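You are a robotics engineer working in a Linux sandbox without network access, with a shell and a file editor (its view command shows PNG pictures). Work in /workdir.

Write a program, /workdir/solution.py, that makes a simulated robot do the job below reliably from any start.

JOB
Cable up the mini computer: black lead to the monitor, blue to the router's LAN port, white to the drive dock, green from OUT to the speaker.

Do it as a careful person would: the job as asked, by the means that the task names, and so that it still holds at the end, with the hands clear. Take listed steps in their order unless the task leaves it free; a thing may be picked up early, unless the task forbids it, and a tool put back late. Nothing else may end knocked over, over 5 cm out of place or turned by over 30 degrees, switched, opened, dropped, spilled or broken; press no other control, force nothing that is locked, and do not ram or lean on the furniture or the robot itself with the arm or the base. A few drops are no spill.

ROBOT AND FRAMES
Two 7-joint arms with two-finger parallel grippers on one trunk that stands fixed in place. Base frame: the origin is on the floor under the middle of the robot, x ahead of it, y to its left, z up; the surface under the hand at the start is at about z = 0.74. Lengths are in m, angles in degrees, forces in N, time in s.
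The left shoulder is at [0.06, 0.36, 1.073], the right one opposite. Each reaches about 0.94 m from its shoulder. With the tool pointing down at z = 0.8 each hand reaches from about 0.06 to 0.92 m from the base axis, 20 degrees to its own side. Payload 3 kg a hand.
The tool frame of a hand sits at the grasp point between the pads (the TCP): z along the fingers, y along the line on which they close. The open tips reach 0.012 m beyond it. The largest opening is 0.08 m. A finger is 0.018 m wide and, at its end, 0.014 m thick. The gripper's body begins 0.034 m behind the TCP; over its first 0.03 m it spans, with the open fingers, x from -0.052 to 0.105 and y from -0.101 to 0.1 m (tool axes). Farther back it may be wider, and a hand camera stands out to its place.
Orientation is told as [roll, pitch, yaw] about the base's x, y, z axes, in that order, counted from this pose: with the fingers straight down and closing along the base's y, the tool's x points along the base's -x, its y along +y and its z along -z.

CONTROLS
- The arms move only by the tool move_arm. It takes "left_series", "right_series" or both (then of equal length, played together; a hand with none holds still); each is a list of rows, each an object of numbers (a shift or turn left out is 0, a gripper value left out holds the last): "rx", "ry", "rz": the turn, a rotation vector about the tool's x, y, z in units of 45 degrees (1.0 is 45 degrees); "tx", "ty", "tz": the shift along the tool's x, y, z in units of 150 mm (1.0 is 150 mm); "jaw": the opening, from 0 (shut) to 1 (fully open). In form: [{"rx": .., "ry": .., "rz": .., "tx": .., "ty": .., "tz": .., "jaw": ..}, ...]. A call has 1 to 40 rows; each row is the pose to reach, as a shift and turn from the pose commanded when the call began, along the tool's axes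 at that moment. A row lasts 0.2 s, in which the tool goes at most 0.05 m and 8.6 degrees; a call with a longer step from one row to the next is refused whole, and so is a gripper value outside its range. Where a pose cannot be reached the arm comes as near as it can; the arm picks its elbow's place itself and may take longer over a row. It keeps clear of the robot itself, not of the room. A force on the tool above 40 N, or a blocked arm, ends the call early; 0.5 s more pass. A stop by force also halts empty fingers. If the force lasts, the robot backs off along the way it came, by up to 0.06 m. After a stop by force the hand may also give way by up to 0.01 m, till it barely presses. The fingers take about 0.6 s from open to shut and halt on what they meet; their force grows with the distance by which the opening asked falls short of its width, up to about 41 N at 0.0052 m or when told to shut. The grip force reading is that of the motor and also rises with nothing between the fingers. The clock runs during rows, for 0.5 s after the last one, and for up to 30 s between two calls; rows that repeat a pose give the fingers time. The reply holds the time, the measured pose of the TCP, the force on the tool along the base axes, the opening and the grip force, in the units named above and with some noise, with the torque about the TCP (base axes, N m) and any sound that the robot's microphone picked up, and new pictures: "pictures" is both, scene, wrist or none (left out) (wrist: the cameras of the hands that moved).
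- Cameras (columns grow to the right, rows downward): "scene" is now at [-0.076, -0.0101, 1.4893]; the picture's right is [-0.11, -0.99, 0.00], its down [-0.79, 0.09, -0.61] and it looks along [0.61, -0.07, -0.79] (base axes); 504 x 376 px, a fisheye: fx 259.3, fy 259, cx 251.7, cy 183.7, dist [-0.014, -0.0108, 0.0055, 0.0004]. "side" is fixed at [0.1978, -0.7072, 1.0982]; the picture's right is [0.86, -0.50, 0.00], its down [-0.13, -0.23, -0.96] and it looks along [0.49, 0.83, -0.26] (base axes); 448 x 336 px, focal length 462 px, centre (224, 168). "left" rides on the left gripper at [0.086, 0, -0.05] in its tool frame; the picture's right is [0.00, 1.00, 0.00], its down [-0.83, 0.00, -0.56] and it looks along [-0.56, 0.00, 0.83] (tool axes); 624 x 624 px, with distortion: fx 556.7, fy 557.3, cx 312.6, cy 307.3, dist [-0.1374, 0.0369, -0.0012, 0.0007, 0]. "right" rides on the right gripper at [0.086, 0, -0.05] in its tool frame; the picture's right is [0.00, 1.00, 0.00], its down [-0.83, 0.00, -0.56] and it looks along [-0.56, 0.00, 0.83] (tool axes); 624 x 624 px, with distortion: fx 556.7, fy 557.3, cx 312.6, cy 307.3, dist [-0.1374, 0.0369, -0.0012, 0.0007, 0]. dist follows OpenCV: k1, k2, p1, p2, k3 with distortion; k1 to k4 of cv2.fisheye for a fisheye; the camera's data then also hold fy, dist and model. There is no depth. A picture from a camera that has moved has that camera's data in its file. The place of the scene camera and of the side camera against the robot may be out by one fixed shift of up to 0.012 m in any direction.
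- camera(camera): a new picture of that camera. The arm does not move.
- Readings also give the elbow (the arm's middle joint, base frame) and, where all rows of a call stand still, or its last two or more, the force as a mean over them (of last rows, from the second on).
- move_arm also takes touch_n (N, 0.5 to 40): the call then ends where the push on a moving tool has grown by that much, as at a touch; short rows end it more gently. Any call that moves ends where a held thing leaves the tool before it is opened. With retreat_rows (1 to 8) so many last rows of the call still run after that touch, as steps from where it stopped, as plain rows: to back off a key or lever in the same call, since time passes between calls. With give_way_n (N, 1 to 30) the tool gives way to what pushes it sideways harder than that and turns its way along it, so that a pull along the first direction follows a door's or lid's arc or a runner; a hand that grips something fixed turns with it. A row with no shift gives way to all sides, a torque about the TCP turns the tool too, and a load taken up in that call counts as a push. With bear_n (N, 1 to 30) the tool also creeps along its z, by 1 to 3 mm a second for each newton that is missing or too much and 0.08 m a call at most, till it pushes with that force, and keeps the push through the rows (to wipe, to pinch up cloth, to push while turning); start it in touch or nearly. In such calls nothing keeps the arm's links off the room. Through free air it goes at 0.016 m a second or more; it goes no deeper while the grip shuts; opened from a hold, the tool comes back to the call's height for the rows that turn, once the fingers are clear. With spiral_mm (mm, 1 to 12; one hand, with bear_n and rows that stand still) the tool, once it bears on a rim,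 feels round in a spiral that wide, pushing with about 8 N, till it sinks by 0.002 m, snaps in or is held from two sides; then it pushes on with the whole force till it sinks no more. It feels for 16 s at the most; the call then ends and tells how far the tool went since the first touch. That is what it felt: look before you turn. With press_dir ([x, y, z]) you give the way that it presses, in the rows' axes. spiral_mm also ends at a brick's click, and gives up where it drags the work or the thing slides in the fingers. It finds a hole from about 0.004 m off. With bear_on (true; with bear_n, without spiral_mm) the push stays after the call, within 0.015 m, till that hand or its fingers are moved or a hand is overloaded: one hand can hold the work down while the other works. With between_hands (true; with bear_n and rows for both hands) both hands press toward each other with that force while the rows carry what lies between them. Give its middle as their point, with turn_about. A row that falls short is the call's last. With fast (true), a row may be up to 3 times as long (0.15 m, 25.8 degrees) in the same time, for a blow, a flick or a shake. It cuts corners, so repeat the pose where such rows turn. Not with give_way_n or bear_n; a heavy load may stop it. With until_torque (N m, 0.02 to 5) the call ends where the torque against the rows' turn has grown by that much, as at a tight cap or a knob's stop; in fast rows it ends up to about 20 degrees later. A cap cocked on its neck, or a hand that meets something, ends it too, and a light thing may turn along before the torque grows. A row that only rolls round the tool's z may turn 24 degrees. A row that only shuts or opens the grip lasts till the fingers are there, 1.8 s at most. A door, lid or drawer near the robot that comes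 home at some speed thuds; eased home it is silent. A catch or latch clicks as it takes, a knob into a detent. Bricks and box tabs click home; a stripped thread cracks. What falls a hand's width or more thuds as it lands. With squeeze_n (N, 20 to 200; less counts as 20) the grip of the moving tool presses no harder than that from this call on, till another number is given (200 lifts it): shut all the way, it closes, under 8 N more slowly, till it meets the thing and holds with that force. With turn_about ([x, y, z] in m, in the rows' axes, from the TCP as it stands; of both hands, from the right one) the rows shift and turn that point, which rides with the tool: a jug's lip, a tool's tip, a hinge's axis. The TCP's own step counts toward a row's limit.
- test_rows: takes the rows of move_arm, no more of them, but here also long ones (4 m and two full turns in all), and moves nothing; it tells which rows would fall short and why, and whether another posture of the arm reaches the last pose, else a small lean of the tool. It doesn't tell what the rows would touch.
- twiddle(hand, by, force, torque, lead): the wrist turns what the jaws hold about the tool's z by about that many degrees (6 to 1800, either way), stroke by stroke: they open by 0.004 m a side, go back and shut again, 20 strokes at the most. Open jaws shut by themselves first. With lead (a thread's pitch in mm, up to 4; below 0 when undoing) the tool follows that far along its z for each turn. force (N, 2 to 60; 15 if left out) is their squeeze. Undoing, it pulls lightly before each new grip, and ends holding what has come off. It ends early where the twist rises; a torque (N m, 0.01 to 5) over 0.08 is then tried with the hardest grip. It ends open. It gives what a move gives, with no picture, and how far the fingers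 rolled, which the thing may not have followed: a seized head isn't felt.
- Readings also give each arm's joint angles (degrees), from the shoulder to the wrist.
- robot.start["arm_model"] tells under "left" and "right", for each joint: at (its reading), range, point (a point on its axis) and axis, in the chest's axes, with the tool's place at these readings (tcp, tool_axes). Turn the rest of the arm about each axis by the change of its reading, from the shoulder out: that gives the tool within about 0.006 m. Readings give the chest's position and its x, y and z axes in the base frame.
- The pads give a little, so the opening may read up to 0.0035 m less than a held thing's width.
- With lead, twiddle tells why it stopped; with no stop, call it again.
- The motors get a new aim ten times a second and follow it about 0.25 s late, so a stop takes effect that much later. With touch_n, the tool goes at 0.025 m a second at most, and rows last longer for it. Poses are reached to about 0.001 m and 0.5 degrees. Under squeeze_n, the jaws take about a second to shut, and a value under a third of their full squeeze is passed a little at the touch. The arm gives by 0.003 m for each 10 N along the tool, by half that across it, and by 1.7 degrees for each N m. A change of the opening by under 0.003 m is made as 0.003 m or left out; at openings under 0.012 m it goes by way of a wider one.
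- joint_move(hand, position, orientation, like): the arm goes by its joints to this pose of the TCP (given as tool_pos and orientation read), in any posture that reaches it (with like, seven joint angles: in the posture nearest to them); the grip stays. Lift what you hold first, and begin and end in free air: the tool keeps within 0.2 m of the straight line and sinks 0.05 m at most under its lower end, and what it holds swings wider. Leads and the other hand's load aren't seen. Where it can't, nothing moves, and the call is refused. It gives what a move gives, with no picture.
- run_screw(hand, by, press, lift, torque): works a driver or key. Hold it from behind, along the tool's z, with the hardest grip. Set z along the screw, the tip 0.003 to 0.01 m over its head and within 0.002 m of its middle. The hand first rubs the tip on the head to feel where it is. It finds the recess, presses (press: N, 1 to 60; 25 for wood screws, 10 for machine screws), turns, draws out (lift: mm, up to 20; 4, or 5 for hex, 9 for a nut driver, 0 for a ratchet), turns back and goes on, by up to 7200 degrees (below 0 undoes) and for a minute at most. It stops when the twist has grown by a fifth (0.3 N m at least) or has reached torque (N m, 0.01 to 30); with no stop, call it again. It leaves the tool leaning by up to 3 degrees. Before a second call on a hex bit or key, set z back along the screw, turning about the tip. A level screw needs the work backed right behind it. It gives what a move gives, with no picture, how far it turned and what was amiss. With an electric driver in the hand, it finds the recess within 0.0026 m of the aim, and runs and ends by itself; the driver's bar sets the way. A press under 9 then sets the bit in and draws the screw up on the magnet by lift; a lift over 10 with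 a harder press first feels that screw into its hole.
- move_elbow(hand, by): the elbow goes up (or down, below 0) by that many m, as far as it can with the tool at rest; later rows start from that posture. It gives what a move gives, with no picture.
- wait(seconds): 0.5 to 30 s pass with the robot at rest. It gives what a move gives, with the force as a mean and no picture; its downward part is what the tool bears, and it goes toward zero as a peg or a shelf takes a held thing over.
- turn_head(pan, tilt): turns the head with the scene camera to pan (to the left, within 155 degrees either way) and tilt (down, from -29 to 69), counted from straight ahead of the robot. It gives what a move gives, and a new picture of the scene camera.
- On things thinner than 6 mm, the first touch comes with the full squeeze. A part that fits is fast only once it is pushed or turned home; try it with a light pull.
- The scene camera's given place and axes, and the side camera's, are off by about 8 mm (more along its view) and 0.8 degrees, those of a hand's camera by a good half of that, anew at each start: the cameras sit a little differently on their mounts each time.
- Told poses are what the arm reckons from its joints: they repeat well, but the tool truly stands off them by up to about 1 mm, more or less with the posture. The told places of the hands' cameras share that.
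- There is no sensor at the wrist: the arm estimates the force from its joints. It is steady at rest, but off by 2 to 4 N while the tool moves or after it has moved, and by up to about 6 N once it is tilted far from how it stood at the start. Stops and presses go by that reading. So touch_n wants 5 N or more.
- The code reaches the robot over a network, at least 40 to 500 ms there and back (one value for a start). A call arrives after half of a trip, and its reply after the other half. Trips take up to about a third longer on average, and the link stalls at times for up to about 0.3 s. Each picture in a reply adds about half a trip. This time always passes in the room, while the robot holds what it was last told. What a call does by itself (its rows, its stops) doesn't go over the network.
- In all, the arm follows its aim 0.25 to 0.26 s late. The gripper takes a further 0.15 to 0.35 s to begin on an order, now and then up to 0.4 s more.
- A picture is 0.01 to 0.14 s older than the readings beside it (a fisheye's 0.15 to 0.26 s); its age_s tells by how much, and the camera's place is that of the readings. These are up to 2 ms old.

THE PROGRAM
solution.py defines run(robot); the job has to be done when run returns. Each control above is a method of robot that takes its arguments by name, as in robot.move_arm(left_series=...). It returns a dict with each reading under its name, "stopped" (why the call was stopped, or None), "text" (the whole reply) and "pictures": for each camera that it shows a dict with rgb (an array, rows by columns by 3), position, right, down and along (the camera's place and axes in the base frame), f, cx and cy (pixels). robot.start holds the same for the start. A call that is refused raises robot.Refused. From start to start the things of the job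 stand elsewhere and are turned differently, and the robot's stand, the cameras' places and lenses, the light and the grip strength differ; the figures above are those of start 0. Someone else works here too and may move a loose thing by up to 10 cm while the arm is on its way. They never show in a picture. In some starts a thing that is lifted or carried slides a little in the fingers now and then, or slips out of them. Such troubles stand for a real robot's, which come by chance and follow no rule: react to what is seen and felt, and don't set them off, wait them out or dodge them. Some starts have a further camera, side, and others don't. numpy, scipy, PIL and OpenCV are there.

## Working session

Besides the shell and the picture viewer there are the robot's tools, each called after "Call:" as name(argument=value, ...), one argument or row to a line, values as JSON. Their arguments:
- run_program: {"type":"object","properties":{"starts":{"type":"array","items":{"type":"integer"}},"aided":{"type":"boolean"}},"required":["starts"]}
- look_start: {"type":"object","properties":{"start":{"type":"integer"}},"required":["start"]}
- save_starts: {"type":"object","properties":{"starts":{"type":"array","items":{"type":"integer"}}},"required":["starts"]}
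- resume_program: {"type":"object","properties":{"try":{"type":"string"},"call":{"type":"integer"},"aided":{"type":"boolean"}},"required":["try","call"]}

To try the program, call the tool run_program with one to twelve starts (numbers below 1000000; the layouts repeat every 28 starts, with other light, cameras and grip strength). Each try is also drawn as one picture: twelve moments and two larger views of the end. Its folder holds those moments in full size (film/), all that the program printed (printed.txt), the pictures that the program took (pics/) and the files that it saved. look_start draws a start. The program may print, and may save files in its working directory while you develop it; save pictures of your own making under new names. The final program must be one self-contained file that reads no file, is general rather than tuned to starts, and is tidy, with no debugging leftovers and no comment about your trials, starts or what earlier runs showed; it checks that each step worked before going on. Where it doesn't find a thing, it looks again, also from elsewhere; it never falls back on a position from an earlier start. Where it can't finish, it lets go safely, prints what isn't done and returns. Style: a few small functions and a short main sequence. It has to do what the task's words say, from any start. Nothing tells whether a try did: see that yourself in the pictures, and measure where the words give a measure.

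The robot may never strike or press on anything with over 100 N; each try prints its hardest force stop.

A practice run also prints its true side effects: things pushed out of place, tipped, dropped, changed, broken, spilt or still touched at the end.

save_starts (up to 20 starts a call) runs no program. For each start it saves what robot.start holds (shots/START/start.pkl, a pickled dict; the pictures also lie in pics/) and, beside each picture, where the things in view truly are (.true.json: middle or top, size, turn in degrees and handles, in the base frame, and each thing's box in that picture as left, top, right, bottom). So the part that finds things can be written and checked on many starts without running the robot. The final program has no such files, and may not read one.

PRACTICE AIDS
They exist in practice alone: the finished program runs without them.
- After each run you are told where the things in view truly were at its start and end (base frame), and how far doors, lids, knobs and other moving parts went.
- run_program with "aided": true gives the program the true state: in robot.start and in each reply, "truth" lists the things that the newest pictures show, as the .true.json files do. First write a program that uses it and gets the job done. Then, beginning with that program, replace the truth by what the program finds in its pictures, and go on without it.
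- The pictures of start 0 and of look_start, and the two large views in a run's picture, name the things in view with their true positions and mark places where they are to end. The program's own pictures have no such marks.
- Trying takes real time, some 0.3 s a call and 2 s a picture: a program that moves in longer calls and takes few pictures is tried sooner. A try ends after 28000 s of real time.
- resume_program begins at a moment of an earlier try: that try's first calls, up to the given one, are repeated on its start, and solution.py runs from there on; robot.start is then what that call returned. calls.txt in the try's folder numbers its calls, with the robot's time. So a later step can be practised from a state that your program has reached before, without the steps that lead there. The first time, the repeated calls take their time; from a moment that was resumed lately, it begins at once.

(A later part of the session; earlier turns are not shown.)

Call:
run_program(
  starts=[8680,8683,8684,8686,8688,8689,8691,8693,8694,8695,8698,8699],
  aided=false,
)

```text
start 8680: the program ran to its end; ended at 541 s after 320 calls; force stops 0; side effects: none; picture: runs/046_start8680/film.png
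truly, at the start (base frame, m): black lead middle [0.673, 0.22, 0.749]; black plug middle [0.689, 0.075, 0.752], turned 178.0 degrees; black plug middle [0.647, 0.076, 0.752], turned 178.0 degrees; blue lead middle [0.597, 0.222, 0.749]; blue plug middle [0.613, 0.075, 0.753], turned 178.0 degrees; blue plug middle [0.571, 0.077, 0.753], turned 178.0 degrees; white lead middle [0.582, -0.227, 0.748]; white plug middle [0.608, -0.084, 0.751], turned -2.0 degrees; white plug middle [0.566, -0.082, 0.751], turned -2.0 degrees; green lead middle [0.658, -0.23, 0.748]; green plug middle [0.684, -0.084, 0.751], turned -2.0 degrees; green plug middle [0.642, -0.082, 0.751], turned -2.0 degrees; speaker middle [0.786, -0.304, 0.821], turned -92.0 degrees; drive dock middle [0.79, -0.174, 0.807], turned -92.0 degrees; door lever middle [0.389, 0.572, 1.021], turned to -0.0 degrees (shut 0.0, open 40.0); mini computer middle [0.795, -0.009, 0.777], turned -92.0 degrees
truly, at the end (base frame, m): black lead middle [0.633, 0.186, 0.761]; black plug middle [0.738, 0.059, 0.78], turned -93.0 degrees; black plug middle [0.746, 0.305, 0.78], turned -91.0 degrees; blue lead middle [0.602, 0.106, 0.758]; blue plug middle [0.742, 0.132, 0.78], turned -92.0 degrees; blue plug middle [0.739, 0.025, 0.78], turned -92.0 degrees; white lead middle [0.599, -0.109, 0.759]; white plug middle [0.731, -0.172, 0.78], turned -92.0 degrees; white plug middle [0.736, -0.009, 0.78], turned -92.0 degrees; green lead middle [0.638, -0.174, 0.763]; green plug middle [0.737, -0.043, 0.78], turned -92.0 degrees; green plug middle [0.729, -0.302, 0.78], turned -92.0 degrees; door lever middle [0.389, 0.572, 1.021], turned to -0.0 degrees (shut 0.0, open 40.0); speaker middle [0.787, -0.304, 0.821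], turned -92.0 degrees; small monitor middle [0.807, 0.303, 0.837], turned -92.0 degrees
truly, parts that move: door lever turns from 0 (shut) to 40 (open) degrees: -0 at the start, -0 to -0 on the way, -0 at the end
All four leads are plugged in at both ends.

start 8683: the program ran to its end; ended at 732 s after 363 calls; force stops 0; side effects: none; picture: runs/046_start8683/film.png
truly, at the start (base frame, m): black lead middle [0.731, 0.407, 0.749]; black plug middle [0.752, 0.263, 0.752], turned 180.0 degrees; black plug middle [0.71, 0.263, 0.752], turned 180.0 degrees; blue lead middle [0.655, 0.407, 0.749]; blue plug middle [0.676, 0.261, 0.753], turned 180.0 degrees; blue plug middle [0.634, 0.261, 0.753], turned 180.0 degrees; white lead middle [0.654, -0.043, 0.748]; white plug middle [0.676, 0.102, 0.751], turned 0.0 degrees; white plug middle [0.634, 0.102, 0.751], turned 0.0 degrees; green lead middle [0.73, -0.043, 0.748]; green plug middle [0.752, 0.104, 0.751], turned 0.0 degrees; green plug middle [0.71, 0.104, 0.751], turned 0.0 degrees; door lever middle [0.389, 0.722, 1.021], turned to -0.0 degrees (shut 0.0, open 40.0); speaker middle [0.861, -0.113, 0.821], turned -90.0 degrees
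truly, at the end (base frame, m): black lead middle [0.693, 0.371, 0.761]; black plug middle [0.801, 0.248, 0.78], turned -91.0 degrees; black plug middle [0.802, 0.494, 0.78], turned -90.0 degrees; blue lead middle [0.664, 0.29, 0.758]; blue plug middle [0.803, 0.322, 0.78], turned -90.0 degrees; blue plug middle [0.803, 0.214, 0.78], turned -90.0 degrees; white lead middle [0.668, 0.076, 0.759]; white plug middle [0.801, 0.017, 0.78], turned -90.0 degrees; white plug middle [0.801, 0.18, 0.78], turned -90.0 degrees; green lead middle [0.708, 0.012, 0.763]; green plug middle [0.804, 0.146, 0.78], turned -90.0 degrees; green plug middle [0.803, -0.113, 0.78], turned -91.0 degrees; door lever middle [0.389, 0.722, 1.021], turned to -0.0 degrees (shut 0.0, open 40.0)
truly, parts that move: door lever turns from 0 (shut) to 40 (open) degrees: -0 at the start, -0 to -0 on the way, -0 at the end
All four leads are plugged in at both ends.

start 8684: the program ran to its end; ended at 564 s after 325 calls; force stops 0; side effects: none; picture: runs/046_start8684/film.png
truly, at the start (base frame, m): black lead middle [0.717, 0.28, 0.749]; black plug middle [0.73, 0.135, 0.752], turned 177.0 degrees; black plug middle [0.688, 0.137, 0.752], turned 177.0 degrees; blue lead middle [0.641, 0.284, 0.749]; blue plug middle [0.654, 0.137, 0.753], turned 177.0 degrees; blue plug middle [0.612, 0.139, 0.753], turned 177.0 degrees; white lead middle [0.617, -0.165, 0.748]; white plug middle [0.646, -0.022, 0.751], turned -3.0 degrees; white plug middle [0.604, -0.02, 0.751], turned -3.0 degrees; green lead middle [0.693, -0.169, 0.748]; green plug middle [0.722, -0.024, 0.751], turned -3.0 degrees; green plug middle [0.68, -0.021, 0.751], turned -3.0 degrees; speaker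 middle [0.819, -0.246, 0.821], turned -93.0 degrees; small monitor middle [0.852, 0.36, 0.837], turned -93.0 degrees; drive dock middle [0.826, -0.116, 0.807], turned -93.0 degrees; router middle [0.844, 0.21, 0.816], turned -93.0 degrees
truly, at the end (base frame, m): black lead middle [0.677, 0.246, 0.761]; black plug middle [0.779, 0.118, 0.78], turned -94.0 degrees; black plug middle [0.792, 0.363, 0.78], turned -93.0 degrees; blue lead middle [0.643, 0.166, 0.758]; blue plug middle [0.785, 0.191, 0.78], turned -93.0 degrees; blue plug middle [0.779, 0.083, 0.78], turned -93.0 degrees; white lead middle [0.636, -0.047, 0.76]; white plug middle [0.766, -0.113, 0.78], turned -93.0 degrees; white plug middle [0.775, 0.05, 0.78], turned -93.0 degrees; green lead middle [0.673, -0.113, 0.764]; green plug middle [0.776, 0.015, 0.78], turned -93.0 degrees; green plug middle [0.762, -0.243, 0.78], turned -94.0 degrees; door lever middle [0.389, 0.622, 1.021], turned to -0.0 degrees (shut 0.0, open 40.0)
truly, parts that move: door lever turns from 0 (shut) to 40 (open) degrees: -0 at the start, -0 to -0 on the way, -0 at the end
All four leads are plugged in at both ends.

start 8686: the program ran to its end; ended at 580 s after 324 calls; force stops 0; side effects: none; picture: runs/046_start8686/film.png
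truly, at the start (base frame, m): black lead middle [0.69, 0.311, 0.749]; black plug middle [0.706, 0.166, 0.752], turned 178.0 degrees; black plug middle [0.664, 0.168, 0.752], turned 178.0 degrees; blue lead middle [0.614, 0.313, 0.749]; blue plug middle [0.63, 0.167, 0.753], turned 178.0 degrees; blue plug middle [0.588, 0.168, 0.753], turned 178.0 degrees; white lead middle [0.599, -0.136, 0.748]; white plug middle [0.625, 0.008, 0.751], turned -2.0 degrees; white plug middle [0.583, 0.009, 0.751], turned -2.0 degrees; green lead middle [0.675, -0.138, 0.748]; green plug middle [0.701, 0.008, 0.751], turned -2.0 degrees; green plug middle [0.659, 0.009, 0.751], turned -2.0 degrees; door lever middle [0.389, 0.672, 1.021], turned to -0.0 degrees (shut 0.0, open 40.0); small monitor middle [0.823, 0.394, 0.837], turned -92.0 degrees; router middle [0.818, 0.244, 0.816], turned -92.0 degrees; speaker middle [0.803, -0.213, 0.821], turned -92.0 degrees
truly, at the end (base frame, m): black lead middle [0.65, 0.276, 0.761]; black plug middle [0.755, 0.15, 0.78], turned -92.0 degrees; black plug middle [0.763, 0.396, 0.78], turned -91.0 degrees; blue lead middle [0.618, 0.193, 0.758]; blue plug middle [0.759, 0.223, 0.78], turned -92.0 degrees; blue plug middle [0.756, 0.116, 0.78], turned -92.0 degrees; white lead middle [0.615, -0.016, 0.759]; white plug middle [0.747, -0.081, 0.78], turned -92.0 degrees; white plug middle [0.753, 0.082, 0.78], turned -92.0 degrees; green lead middle [0.656, -0.083, 0.764]; green plug middle [0.754, 0.048, 0.78], turned -91.0 degrees; green plug middle [0.746, -0.211, 0.78], turned -92.0 degrees; door lever middle [0.389, 0.672, 1.021], turned to -0.0 degrees (shut 0.0, open 40.0)
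truly, parts that move: door lever turns from 0 (shut) to 40 (open) degrees: -0 at the start, -0 to -0 on the way, -0 at the end
All four leads are plugged in at both ends.

start 8688: the program ran to its end; ended at 520 s after 321 calls; force stops 0; side effects: none; picture: runs/046_start8688/film.png
truly, at the start (base frame, m): black lead middle [0.698, 0.279, 0.749]; black plug middle [0.712, 0.134, 0.752], turned 177.0 degrees; black plug middle [0.67, 0.136, 0.752], turned 177.0 degrees; blue lead middle [0.622, 0.283, 0.749]; blue plug middle [0.636, 0.136, 0.753], turned 177.0 degrees; blue plug middle [0.594, 0.138, 0.753], turned 177.0 degrees; white lead middle [0.6, -0.166, 0.748]; white plug middle [0.628, -0.023, 0.751], turned -3.0 degrees; white plug middle [0.586, -0.021, 0.751], turned -3.0 degrees; green lead middle [0.676, -0.17, 0.748]; green plug middle [0.704, -0.024, 0.751], turned -3.0 degrees; green plug middle [0.662, -0.022, 0.751], turned -3.0 degrees; door lever middle [0.389, 0.622, 1.021], turned to -0.0 degrees (shut 0.0, open 40.0); speaker middle [0.802, -0.247, 0.821], turned -93.0 degrees; drive dock middle [0.809, -0.117, 0.807], turned -93.0 degrees
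truly, at the end (base frame, m): black lead middle [0.657, 0.245, 0.761]; black plug middle [0.761, 0.117, 0.78], turned -93.0 degrees; black plug middle [0.773, 0.362, 0.78], turned -92.0 degrees; blue lead middle [0.625, 0.164, 0.758]; blue plug middle [0.766, 0.191, 0.78], turned -93.0 degrees; blue plug middle [0.761, 0.083, 0.78], turned -93.0 degrees; white lead middle [0.619, -0.048, 0.76]; white plug middle [0.749, -0.114, 0.78], turned -93.0 degrees; white plug middle [0.757, 0.049, 0.78], turned -93.0 degrees; green lead middle [0.656, -0.114, 0.764]; green plug middle [0.758, 0.015, 0.78], turned -93.0 degrees; green plug middle [0.745, -0.244, 0.78], turned -93.0 degrees; door lever middle [0.389, 0.622, 1.021], turned to -0.0 degrees (shut 0.0, open 40.0)
truly, parts that move: door lever turns from 0 (shut) to 40 (open) degrees: -0 at the start, -0 to -0 on the way, -0 at the end
All four leads are plugged in at both ends.

start 8689: the program ran to its end; ended at 605 s after 379 calls; force stops 0; side effects: none; picture: runs/046_start8689/film.png
truly, at the start (base frame, m): black lead middle [0.724, 0.31, 0.749]; black plug middle [0.743, 0.166, 0.752], turned 179.0 degrees; black plug middle [0.701, 0.166, 0.752], turned 179.0 degrees; blue lead middle [0.648, 0.311, 0.749]; blue plug middle [0.667, 0.165, 0.753], turned 179.0 degrees; blue plug middle [0.625, 0.165, 0.753], turned 179.0 degrees; white lead middle [0.642, -0.138, 0.748]; white plug middle [0.665, 0.006, 0.751], turned -1.0 degrees; white plug middle [0.623, 0.006, 0.751], turned -1.0 degrees; green lead middle [0.718, -0.139, 0.748]; green plug middle [0.741, 0.007, 0.751], turned -1.0 degrees; green plug middle [0.699, 0.008, 0.751], turned -1.0 degrees; small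 monitor middle [0.855, 0.396, 0.837], turned -91.0 degrees; router middle [0.853, 0.246, 0.816], turned -91.0 degrees; speaker middle [0.847, -0.211, 0.821], turned -91.0 degrees; teal job board middle [0.763, 0.085, 0.766], turned -91.0 degrees
truly, at the end (base frame, m): black lead middle [0.685, 0.274, 0.761]; black plug middle [0.793, 0.15, 0.78], turned -91.0 degrees; black plug middle [0.795, 0.396, 0.78], turned -90.0 degrees; blue lead middle [0.655, 0.193, 0.758]; blue plug middle [0.795, 0.225, 0.78], turned -91.0 degrees; blue plug middle [0.794, 0.117, 0.78], turned -92.0 degrees; white lead middle [0.657, -0.02, 0.759]; white plug middle [0.79, -0.08, 0.78], turned -91.0 degrees; white plug middle [0.792, 0.083, 0.78], turned -90.0 degrees; green lead middle [0.696, -0.084, 0.764]; green plug middle [0.794, 0.048, 0.78], turned -90.0 degrees; green plug middle [0.791, -0.21, 0.78], turned -91.0 degrees; door lever middle [0.389, 0.672, 1.021], turned to -0.0 degrees (shut 0.0, open 40.0)
truly, parts that move: door lever turns from 0 (shut) to 40 (open) degrees: -0 at the start, -0 to -0 on the way, -0 at the end
All four leads are plugged in at both ends.

start 8691: the program ran to its end; ended at 662 s after 377 calls; force stops 0; side effects: none; picture: runs/046_start8691/film.png
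truly, at the start (base frame, m): black lead middle [0.694, 0.293, 0.749]; black plug middle [0.705, 0.147, 0.752], turned 176.0 degrees; black plug middle [0.663, 0.15, 0.752], turned 176.0 degrees; blue lead middle [0.618, 0.297, 0.749]; blue plug middle [0.629, 0.15, 0.753], turned 176.0 degrees; blue plug middle [0.587, 0.153, 0.753], turned 176.0 degrees; white lead middle [0.588, -0.151, 0.748]; white plug middle [0.618, -0.009, 0.751], turned -4.0 degrees; white plug middle [0.576, -0.006, 0.751], turned -4.0 degrees; green lead middle [0.664, -0.156, 0.748]; green plug middle [0.694, -0.011, 0.751], turned -4.0 degrees; green plug middle [0.652, -0.008, 0.751], turned -4.0 degrees; speaker middle [0.789, -0.235, 0.821], turned -94.0 degrees; router middle [0.819, 0.221, 0.816], turned -94.0 degrees; drive dock middle [0.797, -0.105, 0.807], turned -94.0 degrees; small monitor middle [0.829, 0.371, 0.837], turned -94.0 degrees
truly, at the end (base frame, m): black lead middle [0.653, 0.259, 0.761]; black plug middle [0.754, 0.13, 0.78], turned -95.0 degrees; black plug middle [0.77, 0.374, 0.78], turned -93.0 degrees; blue lead middle [0.618, 0.176, 0.758]; blue plug middle [0.761, 0.203, 0.78], turned -94.0 degrees; blue plug middle [0.753, 0.095, 0.78], turned -94.0 degrees; white lead middle [0.609, -0.032, 0.759]; white plug middle [0.738, -0.101, 0.78], turned -94.0 degrees; white plug middle [0.749, 0.062, 0.78], turned -94.0 degrees; green lead middle [0.645, -0.099, 0.764]; green plug middle [0.749, 0.027, 0.78], turned -94.0 degrees; green plug middle [0.732, -0.231, 0.78], turned -94.0 degrees; door lever middle [0.389, 0.622, 1.021], turned to -0.0 degrees (shut 0.0, open 40.0)
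truly, parts that move: door lever turns from 0 (shut) to 40 (open) degrees: -0 at the start, -0 to -0 on the way, -0 at the end
All four leads are plugged in at both ends.

start 8693: the program ran to its end; ended at 547 s after 337 calls; force stops 0; side effects: none; picture: runs/046_start8693/film.png
truly, at the start (base frame, m): black lead middle [0.725, 0.398, 0.749]; black plug middle [0.73, 0.252, 0.752], turned 174.0 degrees; black plug middle [0.688, 0.257, 0.752], turned 174.0 degrees; blue lead middle [0.649, 0.406, 0.749]; blue plug middle [0.654, 0.258, 0.753], turned 174.0 degrees; blue plug middle [0.613, 0.263, 0.753], turned 174.0 degrees; white lead middle [0.601, -0.041, 0.748]; white plug middle [0.637, 0.1, 0.751], turned -6.0 degrees; white plug middle [0.595, 0.105, 0.751], turned -6.0 degrees; green lead middle [0.676, -0.049, 0.748]; green plug middle [0.713, 0.095, 0.751], turned -6.0 degrees; green plug middle [0.671, 0.099, 0.751], turned -6.0 degrees; speaker middle [0.798, -0.133, 0.821], turned -96.0 degrees; drive dock middle [0.812, -0.004, 0.807], turned -96.0 degrees; door lever middle [0.389, 0.722, 1.021], turned to -0.0 degrees (shut 0.0, open 40.0); small monitor middle [0.864, 0.471, 0.837], turned -96.0 degrees
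truly, at the end (base frame, m): black lead middle [0.683, 0.367, 0.761]; black plug middle [0.778, 0.233, 0.78], turned -97.0 degrees; black plug middle [0.804, 0.478, 0.78], turned -96.0 degrees; blue lead middle [0.645, 0.287, 0.758]; blue plug middle [0.788, 0.306, 0.78], turned -96.0 degrees; blue plug middle [0.776, 0.199, 0.78], turned -96.0 degrees; white lead middle [0.626, 0.076, 0.759]; white plug middle [0.753, 0.003, 0.78], turned -96.0 degrees; white plug middle [0.77, 0.165, 0.78], turned -96.0 degrees; green lead middle [0.659, 0.008, 0.764]; green plug middle [0.769, 0.131, 0.78], turned -96.0 degrees; green plug middle [0.741, -0.126, 0.78], turned -97.0 degrees; door lever middle [0.389, 0.722, 1.021], turned to -0.0 degrees (shut 0.0, open 40.0)
truly, parts that move: door lever turns from 0 (shut) to 40 (open) degrees: -0 at the start, -0 to -0 on the way, -0 at the end
All four leads are plugged in at both ends.

start 8694: the program ran to its end; ended at 532 s after 330 calls; force stops 0; side effects: none; picture: runs/046_start8694/film.png
truly, at the start (base frame, m): black lead middle [0.693, 0.304, 0.749]; black plug middle [0.719, 0.16, 0.752], turned -178.0 degrees; black plug middle [0.677, 0.159, 0.752], turned -178.0 degrees; blue lead middle [0.617, 0.301, 0.749]; blue plug middle [0.643, 0.156, 0.753], turned -178.0 degrees; blue plug middle [0.601, 0.154, 0.753], turned -178.0 degrees; white lead middle [0.631, -0.148, 0.748]; white plug middle [0.648, -0.003, 0.751], turned 2.0 degrees; white plug middle [0.606, -0.005, 0.751], turned 2.0 degrees; green lead middle [0.707, -0.146, 0.748]; green plug middle [0.723, 0.002, 0.751], turned 2.0 degrees; green plug middle [0.682, 0.0, 0.751], turned 2.0 degrees; door lever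 middle [0.389, 0.622, 1.021], turned to -0.0 degrees (shut 0.0, open 40.0); small monitor middle [0.82, 0.395, 0.837], turned -88.0 degrees; router middle [0.825, 0.245, 0.816], turned -88.0 degrees; teal job board middle [0.742, 0.08, 0.766], turned -88.0 degrees
truly, at the end (base frame, m): black lead middle [0.656, 0.266, 0.761]; black plug middle [0.768, 0.147, 0.78], turned -89.0 degrees; black plug middle [0.761, 0.393, 0.78], turned -88.0 degrees; blue lead middle [0.629, 0.182, 0.758]; blue plug middle [0.768, 0.221, 0.78], turned -88.0 degrees; blue plug middle [0.772, 0.113, 0.78], turned -88.0 degrees; white lead middle [0.64, -0.028, 0.759]; white plug middle [0.776, -0.084, 0.78], turned -88.0 degrees; white plug middle [0.771, 0.079, 0.78], turned -88.0 degrees; green lead middle [0.684, -0.091, 0.764]; green plug middle [0.774, 0.045, 0.78], turned -88.0 degrees; green plug middle [0.782, -0.213, 0.78], turned -89.0 degrees; door lever middle [0.389, 0.622, 1.021], turned to -0.0 degrees (shut 0.0, open 40.0)
truly, parts that move: door lever turns from 0 (shut) to 40 (open) degrees: -0 at the start, -0 to -0 on the way, -0 at the end
All four leads are plugged in at both ends.

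start 8695: the program ran to its end; ended at 578 s after 353 calls; force stops 0; side effects: none; picture: runs/046_start8695/film.png
truly, at the start (base frame, m): black lead middle [0.67, 0.275, 0.749]; black plug middle [0.706, 0.134, 0.752], turned -174.0 degrees; black plug middle [0.665, 0.129, 0.752], turned -174.0 degrees; blue lead middle [0.595, 0.267, 0.749]; blue plug middle [0.631, 0.124, 0.753], turned -174.0 degrees; blue plug middle [0.589, 0.119, 0.753], turned -174.0 degrees; white lead middle [0.642, -0.18, 0.748]; white plug middle [0.648, -0.034, 0.751], turned 6.0 degrees; white plug middle [0.606, -0.039, 0.751], turned 6.0 degrees; green lead middle [0.718, -0.172, 0.748]; green plug middle [0.723, -0.024, 0.751], turned 6.0 degrees; green plug middle [0.682, -0.028, 0.751], turned 6.0 degrees; speaker middle [0.855, -0.228, 0.821], turned -84.0 degrees; drive dock middle [0.841, -0.099, 0.807], turned -84.0 degrees; door lever middle [0.389, 0.622, 1.021], turned to -0.0 degrees (shut 0.0, open 40.0); small monitor middle [0.79, 0.376, 0.837], turned -84.0 degrees
truly, at the end (base frame, m): black lead middle [0.635, 0.235, 0.761]; black plug middle [0.757, 0.124, 0.78], turned -84.0 degrees; black plug middle [0.731, 0.369, 0.78], turned -83.0 degrees; blue lead middle [0.615, 0.15, 0.758]; blue plug middle [0.751, 0.198, 0.78], turned -84.0 degrees; blue plug middle [0.763, 0.091, 0.78], turned -84.0 degrees; white lead middle [0.642, -0.059, 0.76]; white plug middle [0.782, -0.105, 0.78], turned -84.0 degrees; white plug middle [0.764, 0.057, 0.78], turned -84.0 degrees; green lead middle [0.691, -0.12, 0.765]; green plug middle [0.771, 0.024, 0.78], turned -84.0 degrees; green plug middle [0.798, -0.234, 0.78], turned -84.0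 degrees; door lever middle [0.389, 0.622, 1.021], turned to -0.0 degrees (shut 0.0, open 40.0); small monitor middle [0.791, 0.376, 0.837], turned -84.0 degrees
truly, parts that move: door lever turns from 0 (shut) to 40 (open) degrees: -0 at the start, -0 to -0 on the way, -0 at the end
Trying again, blue lead to router LAN: the left arm did not get there (stopped in row 5 (left hand): the held thing left the tool; the commanded pose is now the measured one).
Trying again, green lead to speaker: the right arm did not get there (stopped in row 4 (right hand): the held thing left the tool; the commanded pose is now the measured one).
All four leads are plugged in at both ends.

start 8698: the program ran to its end; ended at 633 s after 329 calls; force stops 0; side effects: none; picture: runs/046_start8698/film.png
truly, at the start (base frame, m): black lead middle [0.748, 0.36, 0.749]; black plug middle [0.764, 0.215, 0.752], turned 178.0 degrees; black plug middle [0.722, 0.216, 0.752], turned 178.0 degrees; blue lead middle [0.672, 0.362, 0.749]; blue plug middle [0.688, 0.216, 0.753], turned 178.0 degrees; blue plug middle [0.646, 0.217, 0.753], turned 178.0 degrees; white lead middle [0.656, -0.087, 0.748]; white plug middle [0.682, 0.057, 0.751], turned -2.0 degrees; white plug middle [0.64, 0.058, 0.751], turned -2.0 degrees; green lead middle [0.731, -0.09, 0.748]; green plug middle [0.758, 0.056, 0.751], turned -2.0 degrees; green plug middle [0.716, 0.058, 0.751], turned -2.0 degrees; speaker middle [0.859, -0.164, 0.821], turned -92.0 degrees; router middle [0.876, 0.292, 0.816], turned -92.0 degrees; teal job board middle [0.782, 0.134, 0.766], turned -92.0 degrees; drive dock middle [0.864, -0.035, 0.807], turned -92.0 degrees
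truly, at the end (base frame, m): black lead middle [0.709, 0.326, 0.76]; black plug middle [0.813, 0.198, 0.78], turned -93.0 degrees; black plug middle [0.822, 0.444, 0.78], turned -92.0 degrees; blue lead middle [0.677, 0.245, 0.758]; blue plug middle [0.817, 0.273, 0.78], turned -92.0 degrees; blue plug middle [0.814, 0.164, 0.78], turned -92.0 degrees; white lead middle [0.673, 0.032, 0.759]; white plug middle [0.804, -0.032, 0.78], turned -92.0 degrees; white plug middle [0.81, 0.13, 0.78], turned -92.0 degrees; green lead middle [0.712, -0.034, 0.763]; green plug middle [0.811, 0.096, 0.78], turned -92.0 degrees; green plug middle [0.802, -0.162, 0.78], turned -93.0 degrees; door lever middle [0.389, 0.672, 1.021], turned to -0.0 degrees (shut 0.0, open 40.0)
truly, parts that move: door lever turns from 0 (shut) to 40 (open) degrees: -0 at the start, -0 to -0 on the way, -0 at the end
All four leads are plugged in at both ends.

start 8699: the program ran to its end; ended at 530 s after 321 calls; force stops 0; side effects: none; picture: runs/046_start8699/film.png
truly, at the start (base frame, m): black lead middle [0.699, 0.277, 0.749]; black plug middle [0.717, 0.133, 0.752], turned 179.0 degrees; black plug middle [0.675, 0.133, 0.752], turned 179.0 degrees; blue lead middle [0.623, 0.278, 0.749]; blue plug middle [0.641, 0.132, 0.753], turned 179.0 degrees; blue plug middle [0.599, 0.132, 0.753], turned 179.0 degrees; white lead middle [0.616, -0.171, 0.748]; white plug middle [0.639, -0.027, 0.751], turned -1.0 degrees; white plug middle [0.597, -0.027, 0.751], turned -1.0 degrees; green lead middle [0.692, -0.172, 0.748]; green plug middle [0.715, -0.026, 0.751], turned -1.0 degrees; green plug middle [0.673, -0.025, 0.751], turned -1.0 degrees; speaker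 middle [0.821, -0.244, 0.821], turned -91.0 degrees; drive dock middle [0.823, -0.114, 0.807], turned -91.0 degrees; door lever middle [0.389, 0.622, 1.021], turned to -0.0 degrees (shut 0.0, open 40.0); teal job board middle [0.737, 0.052, 0.766], turned -91.0 degrees
truly, at the end (base frame, m): black lead middle [0.659, 0.242, 0.761]; black plug middle [0.766, 0.118, 0.78], turned -91.0 degrees; black plug middle [0.77, 0.363, 0.78], turned -90.0 degrees; blue lead middle [0.629, 0.159, 0.758]; blue plug middle [0.77, 0.191, 0.78], turned -91.0 degrees; blue plug middle [0.768, 0.083, 0.78], turned -91.0 degrees; white lead middle [0.63, -0.052, 0.759]; white plug middle [0.763, -0.113, 0.78], turned -91.0 degrees; white plug middle [0.765, 0.05, 0.78], turned -91.0 degrees; green lead middle [0.67, -0.116, 0.764]; green plug middle [0.767, 0.016, 0.78], turned -91.0 degrees; green plug middle [0.764, -0.243, 0.78], turned -91.0 degrees; door lever middle [0.389, 0.622, 1.021], turned to -0.0 degrees (shut 0.0, open 40.0)
truly, parts that move: door lever turns from 0 (shut) to 40 (open) degrees: -0 at the start, -0 to -0 on the way, -0 at the end
All four leads are plugged in at both ends.
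```

```bash
cd /workdir && cat > dep4.py <<'EOF'
import numpy as np
# order monitor, VIDEO, LAN, NET, dock, USB, speaker, OUT
D={
8680:[(0.746,0.305),(0.738,0.059),(0.742,0.132),(0.739,0.025),(0.731,-0.172),(0.736,-0.009),(0.729,-0.302),(0.737,-0.043)],
8683:[(0.802,0.494),(0.801,0.248),(0.803,0.322),(0.803,0.214),(0.801,0.017),(0.801,0.18),(0.803,-0.113),(0.804,0.146)],
8684:[(0.792,0.363),(0.779,0.118),(0.785,0.191),(0.779,0.083),(0.766,-0.113),(0.775,0.05),(0.762,-0.243),(0.776,0.015)],
8686:[(0.763,0.396),(0.755,0.15),(0.759,0.223),(0.756,0.116),(0.747,-0.081),(0.753,0.082),(0.746,-0.211),(0.754,0.048)],
8688:[(0.773,0.362),(0.761,0.117),(0.766,0.191),(0.761,0.083),(0.749,-0.114),(0.757,0.049),(0.745,-0.244),(0.758,0.015)],
8689:[(0.795,0.396),(0.793,0.15),(0.795,0.225),(0.794,0.117),(0.79,-0.08),(0.792,0.083),(0.791,-0.21),(0.794,0.048)],
8691:[(0.77,0.374),(0.754,0.13),(0.761,0.203),(0.753,0.095),(0.738,-0.101),(0.749,0.062),(0.732,-0.231),(0.749,0.027)],
8693:[(0.804,0.478),(0.778,0.233),(0.788,0.306),(0.776,0.199),(0.753,0.003),(0.77,0.165),(0.741,-0.126),(0.769,0.131)],
8694:[(0.761,0.393),(0.768,0.147),(0.768,0.221),(0.772,0.113),(0.776,-0.084),(0.771,0.079),(0.782,-0.213),(0.774,0.045)],
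8695:[(0.731,0.369),(0.757,0.124),(0.751,0.198),(0.763,0.091),(0.782,-0.105),(0.764,0.057),(0.798,-0.234),(0.771,0.024)],
8698:[(0.822,0.444),(0.813,0.198),(0.817,0.273),(0.814,0.164),(0.804,-0.032),(0.81,0.13),(0.802,-0.162),(0.811,0.096)],
8699:[(0.77,0.363),(0.766,0.118),(0.77,0.191),(0.768,0.083),(0.763,-0.113),(0.765,0.05),(0.764,-0.243),(0.767,0.016)]}
home=np.array([8.5,8.5,12,12,8.5,8.5,13.5,13.5])/2; ys=np.array([312,66,140,32,-165,-2,-295,-36])
for k,p in D.items():
    p=np.array(p)*1000; a=np.arctan(np.polyfit(p[:,1],p[:,0]-home,1)[0])
    d=p@[np.cos(a),-np.sin(a)]-home; y=p@[np.sin(a),np.cos(a)]-ys
    print(k,'depth off',np.round(d-np.median(d),1),'worst y',round(abs(y-np.median(y)).max(),1))
EOF
python3 dep4.py
python3 - <<'EOF'
import glob,re
for r in sorted(glob.glob('/workdir/runs/046_*')):
    C=[l.split() for l in open(r+'/calls.txt') if re.match(r'\d+ ',l)]
    s='';n=0;t0=0;long=[]
    for c in C:
        t=float(c[1])
        if t-t0>9: long.append((c[0],round(t-t0)))
        t0=t
        if c[3]=='camera': s+=(f'{n}' if n>2 else '')+('c' if n<=2 else f'[{c[0]}]c'); n=0
        else: n+=1
    print(r[-4:],long,s[s.find(']',12)-4:])
EOF
```

```text
8680 depth off [ 0.1 -0.1 -0.2  0.2  0.3  0.1 -0.1 -0.3] worst y 0.9
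8683 depth off [ 0.2 -0.3 -0.2  0.   0.2 -0.1 -0.   0.4] worst y 0.0
8684 depth off [-0.3 -0.   0.2  0.1 -0.5 -0.4  0.   0. ] worst y 0.5
8686 depth off [-0.   0.  -0.1  0.4 -0.5  0.2  0.3 -0.2] worst y 0.9
8688 depth off [ 0.   0.4 -0.1  0.3 -0.  -0.2  0.  -0. ] worst y 0.6
8689 depth off [-0.2  0.5 -0.1  0.1 -0.1  0.2 -0.1  0.1] worst y 1.0
8691 depth off [-0.1  0.4  0.7 -0.   0.  -0.   0.3 -0.2] worst y 0.8
8693 depth off [-0.4  0.2  0.5  0.2  0.3 -0.4 -0.2 -0.2] worst y 0.6
8694 depth off [ 0.  -0.6 -0.   0.6  0.3  0.3 -0.2 -0.2] worst y 0.8
8695 depth off [ 0.1 -0.2 -0.1  0.5  0.2 -0.4 -0.2  0.5] worst y 0.6
8698 depth off [ 0.1  0.3 -0.3  0.8 -0.1 -0.2  0.2 -0.4] worst y 1.0
8699 depth off [ 0.  -0.4  0.8  0.4 -0.  -0.4  0.4 -0.4] worst y 1.0
8680 [] 3[20]cccccccccc8[48]ccc10[64]cccc8[79]ccc10[95]cccc8[110]ccc10[126]cccc8[141]ccc10[157]c3[161]ccc8[174]ccc10[190]cccc8[205]ccc10[221]cccc8[236]ccc10[252]cccc10[269]ccc8[282]ccc10[298]c3[302]cccc3[312]cccc
8683 [] 3[20]cccccccccc8[47]ccc10[63]cccc8[78]ccc10[94]cccc8[109]ccc10[125]cccc8[140]ccc10[156]cc3[162]cc8[173]ccc10[189]c3[193]c3[197]cc12[212]ccc8[225]ccc10[241]cc3[247]cc8[258]ccc10[274]c3[278]ccc10[293]ccc10[308]ccc8[321]ccc10[337]ccccc3[349]c3[353]c3[357]c3[361]c
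8684 [] 3[20]cccccccccc11[51]ccc10[67]cccc8[82]ccc10[98]cccc8[113]ccc10[129]cccc8[144]ccc10[160]cc3[166]cc8[177]ccc10[193]cccc8[208]ccc10[224]cccc8[239]ccc10[255]cccc10[272]c3[276]cc8[287]ccc10[303]ccccc3[315]ccc3[323]c
8686 [] 3[20]cccccccccc8[48]ccc10[64]cccc8[79]ccc10[95]cccc8[110]ccc10[126]cccc8[142]ccc10[158]cc3[164]cc8[175]ccc10[191]cccc8[206]ccc10[222]cccc8[237]ccc10[253]cccc11[271]c3[275]cc8[286]ccc10[302]ccccc3[314]ccc3[322]c
8688 [] 3[20]cccccccccc8[48]ccc10[64]cccc8[79]ccc10[95]cccc8[110]ccc10[126]cccc8[142]ccc10[158]cc3[164]cc8[175]ccc10[191]cccc8[206]ccc10[222]cccc8[237]ccc10[253]cccc10[270]ccc8[283]ccc10[299]c3[303]cccc3[313]cccc
8689 [] 3[20]cccccccccc8[48]ccc10[64]cccc8[79]ccc10[95]cccc8[110]ccc10[126]cccc8[141]ccc10[157]cc3[164]cc8[175]ccc10[191]cccc8[206]ccc10[222]cccc8[237]ccc10[253]cccc10[270]c3[274]cc8[285]ccc10[301]ccccc3[313]ccc3[321]c17[339]c17[357]ccccc3[369]ccc3[377]c
8691 [] 3[20]cccccccccc8[48]ccc10[64]cccc8[79]ccc10[95]cccc8[110]ccc10[126]cccc8[142]ccc10[158]cc3[164]cc8[175]ccc10[191]cccc8[206]ccc10[222]cccc8[237]ccc10[253]cccc10[270]ccc8[283]ccc10[299]c3[303]ccc17[325]c17[343]cc3[349]cccc3[359]cccc3[369]cccc
8693 [] 3[20]cccccccccc11[50]ccc10[66]cccc8[81]ccc10[97]cccc8[113]ccc10[129]cccc8[144]ccc10[160]cc3[166]cc8[177]ccc10[193]c3[197]ccc8[210]ccc10[226]cc3[232]cc8[243]ccc10[259]c3[263]c3[267]cc12[282]ccc8[295]ccc10[311]ccccc3[323]c3[327]c3[331]c3[335]c
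8694 [] 3[20]cccccccccc8[48]ccc11[65]cccc8[80]ccc15[101]cccc8[116]ccc11[133]cccc8[149]ccc10[165]cc3[171]cc8[182]ccc10[198]cccc8[213]ccc10[229]cccc8[244]ccc10[260]cccc10[277]c3[281]cc8[292]ccc10[308]ccccc3[320]ccc3[328]c
8695 [] 3[20]cccccccccc8[48]ccc10[64]cccc8[79]ccc10[95]cccc12[114]ccc8[127]ccc10[143]cccc8[158]ccc10[174]cc3[180]cc8[191]ccc10[207]cccc8[222]ccc10[238]cccc11[256]ccc8[269]ccc10[285]cccc10[302]ccc8[315]ccc10[331]c3[335]cccc3[345]cccc
8698 [] 3[20]cccccccccc8[47]ccc10[63]cccc8[78]ccc10[94]cccc8[109]ccc10[125]cccc8[140]ccc10[156]cc3[162]cc8[173]ccc10[189]cc3[195]cc8[206]ccc10[222]cc3[228]cc8[239]ccc10[255]cccc10[272]c3[276]cc8[287]ccc10[303]ccccc3[315]c3[319]c3[323]c3[327]c
8699 [] 3[20]cccccccccc8[48]ccc10[64]cccc8[79]ccc10[95]cccc8[110]ccc10[126]cccc8[142]ccc10[158]cc3[164]cc8[175]ccc10[191]cccc8[206]ccc10[222]cccc8[237]ccc10[253]cccc10[270]ccc8[283]ccc10[299]c3[303]cccc3[313]cccc
```

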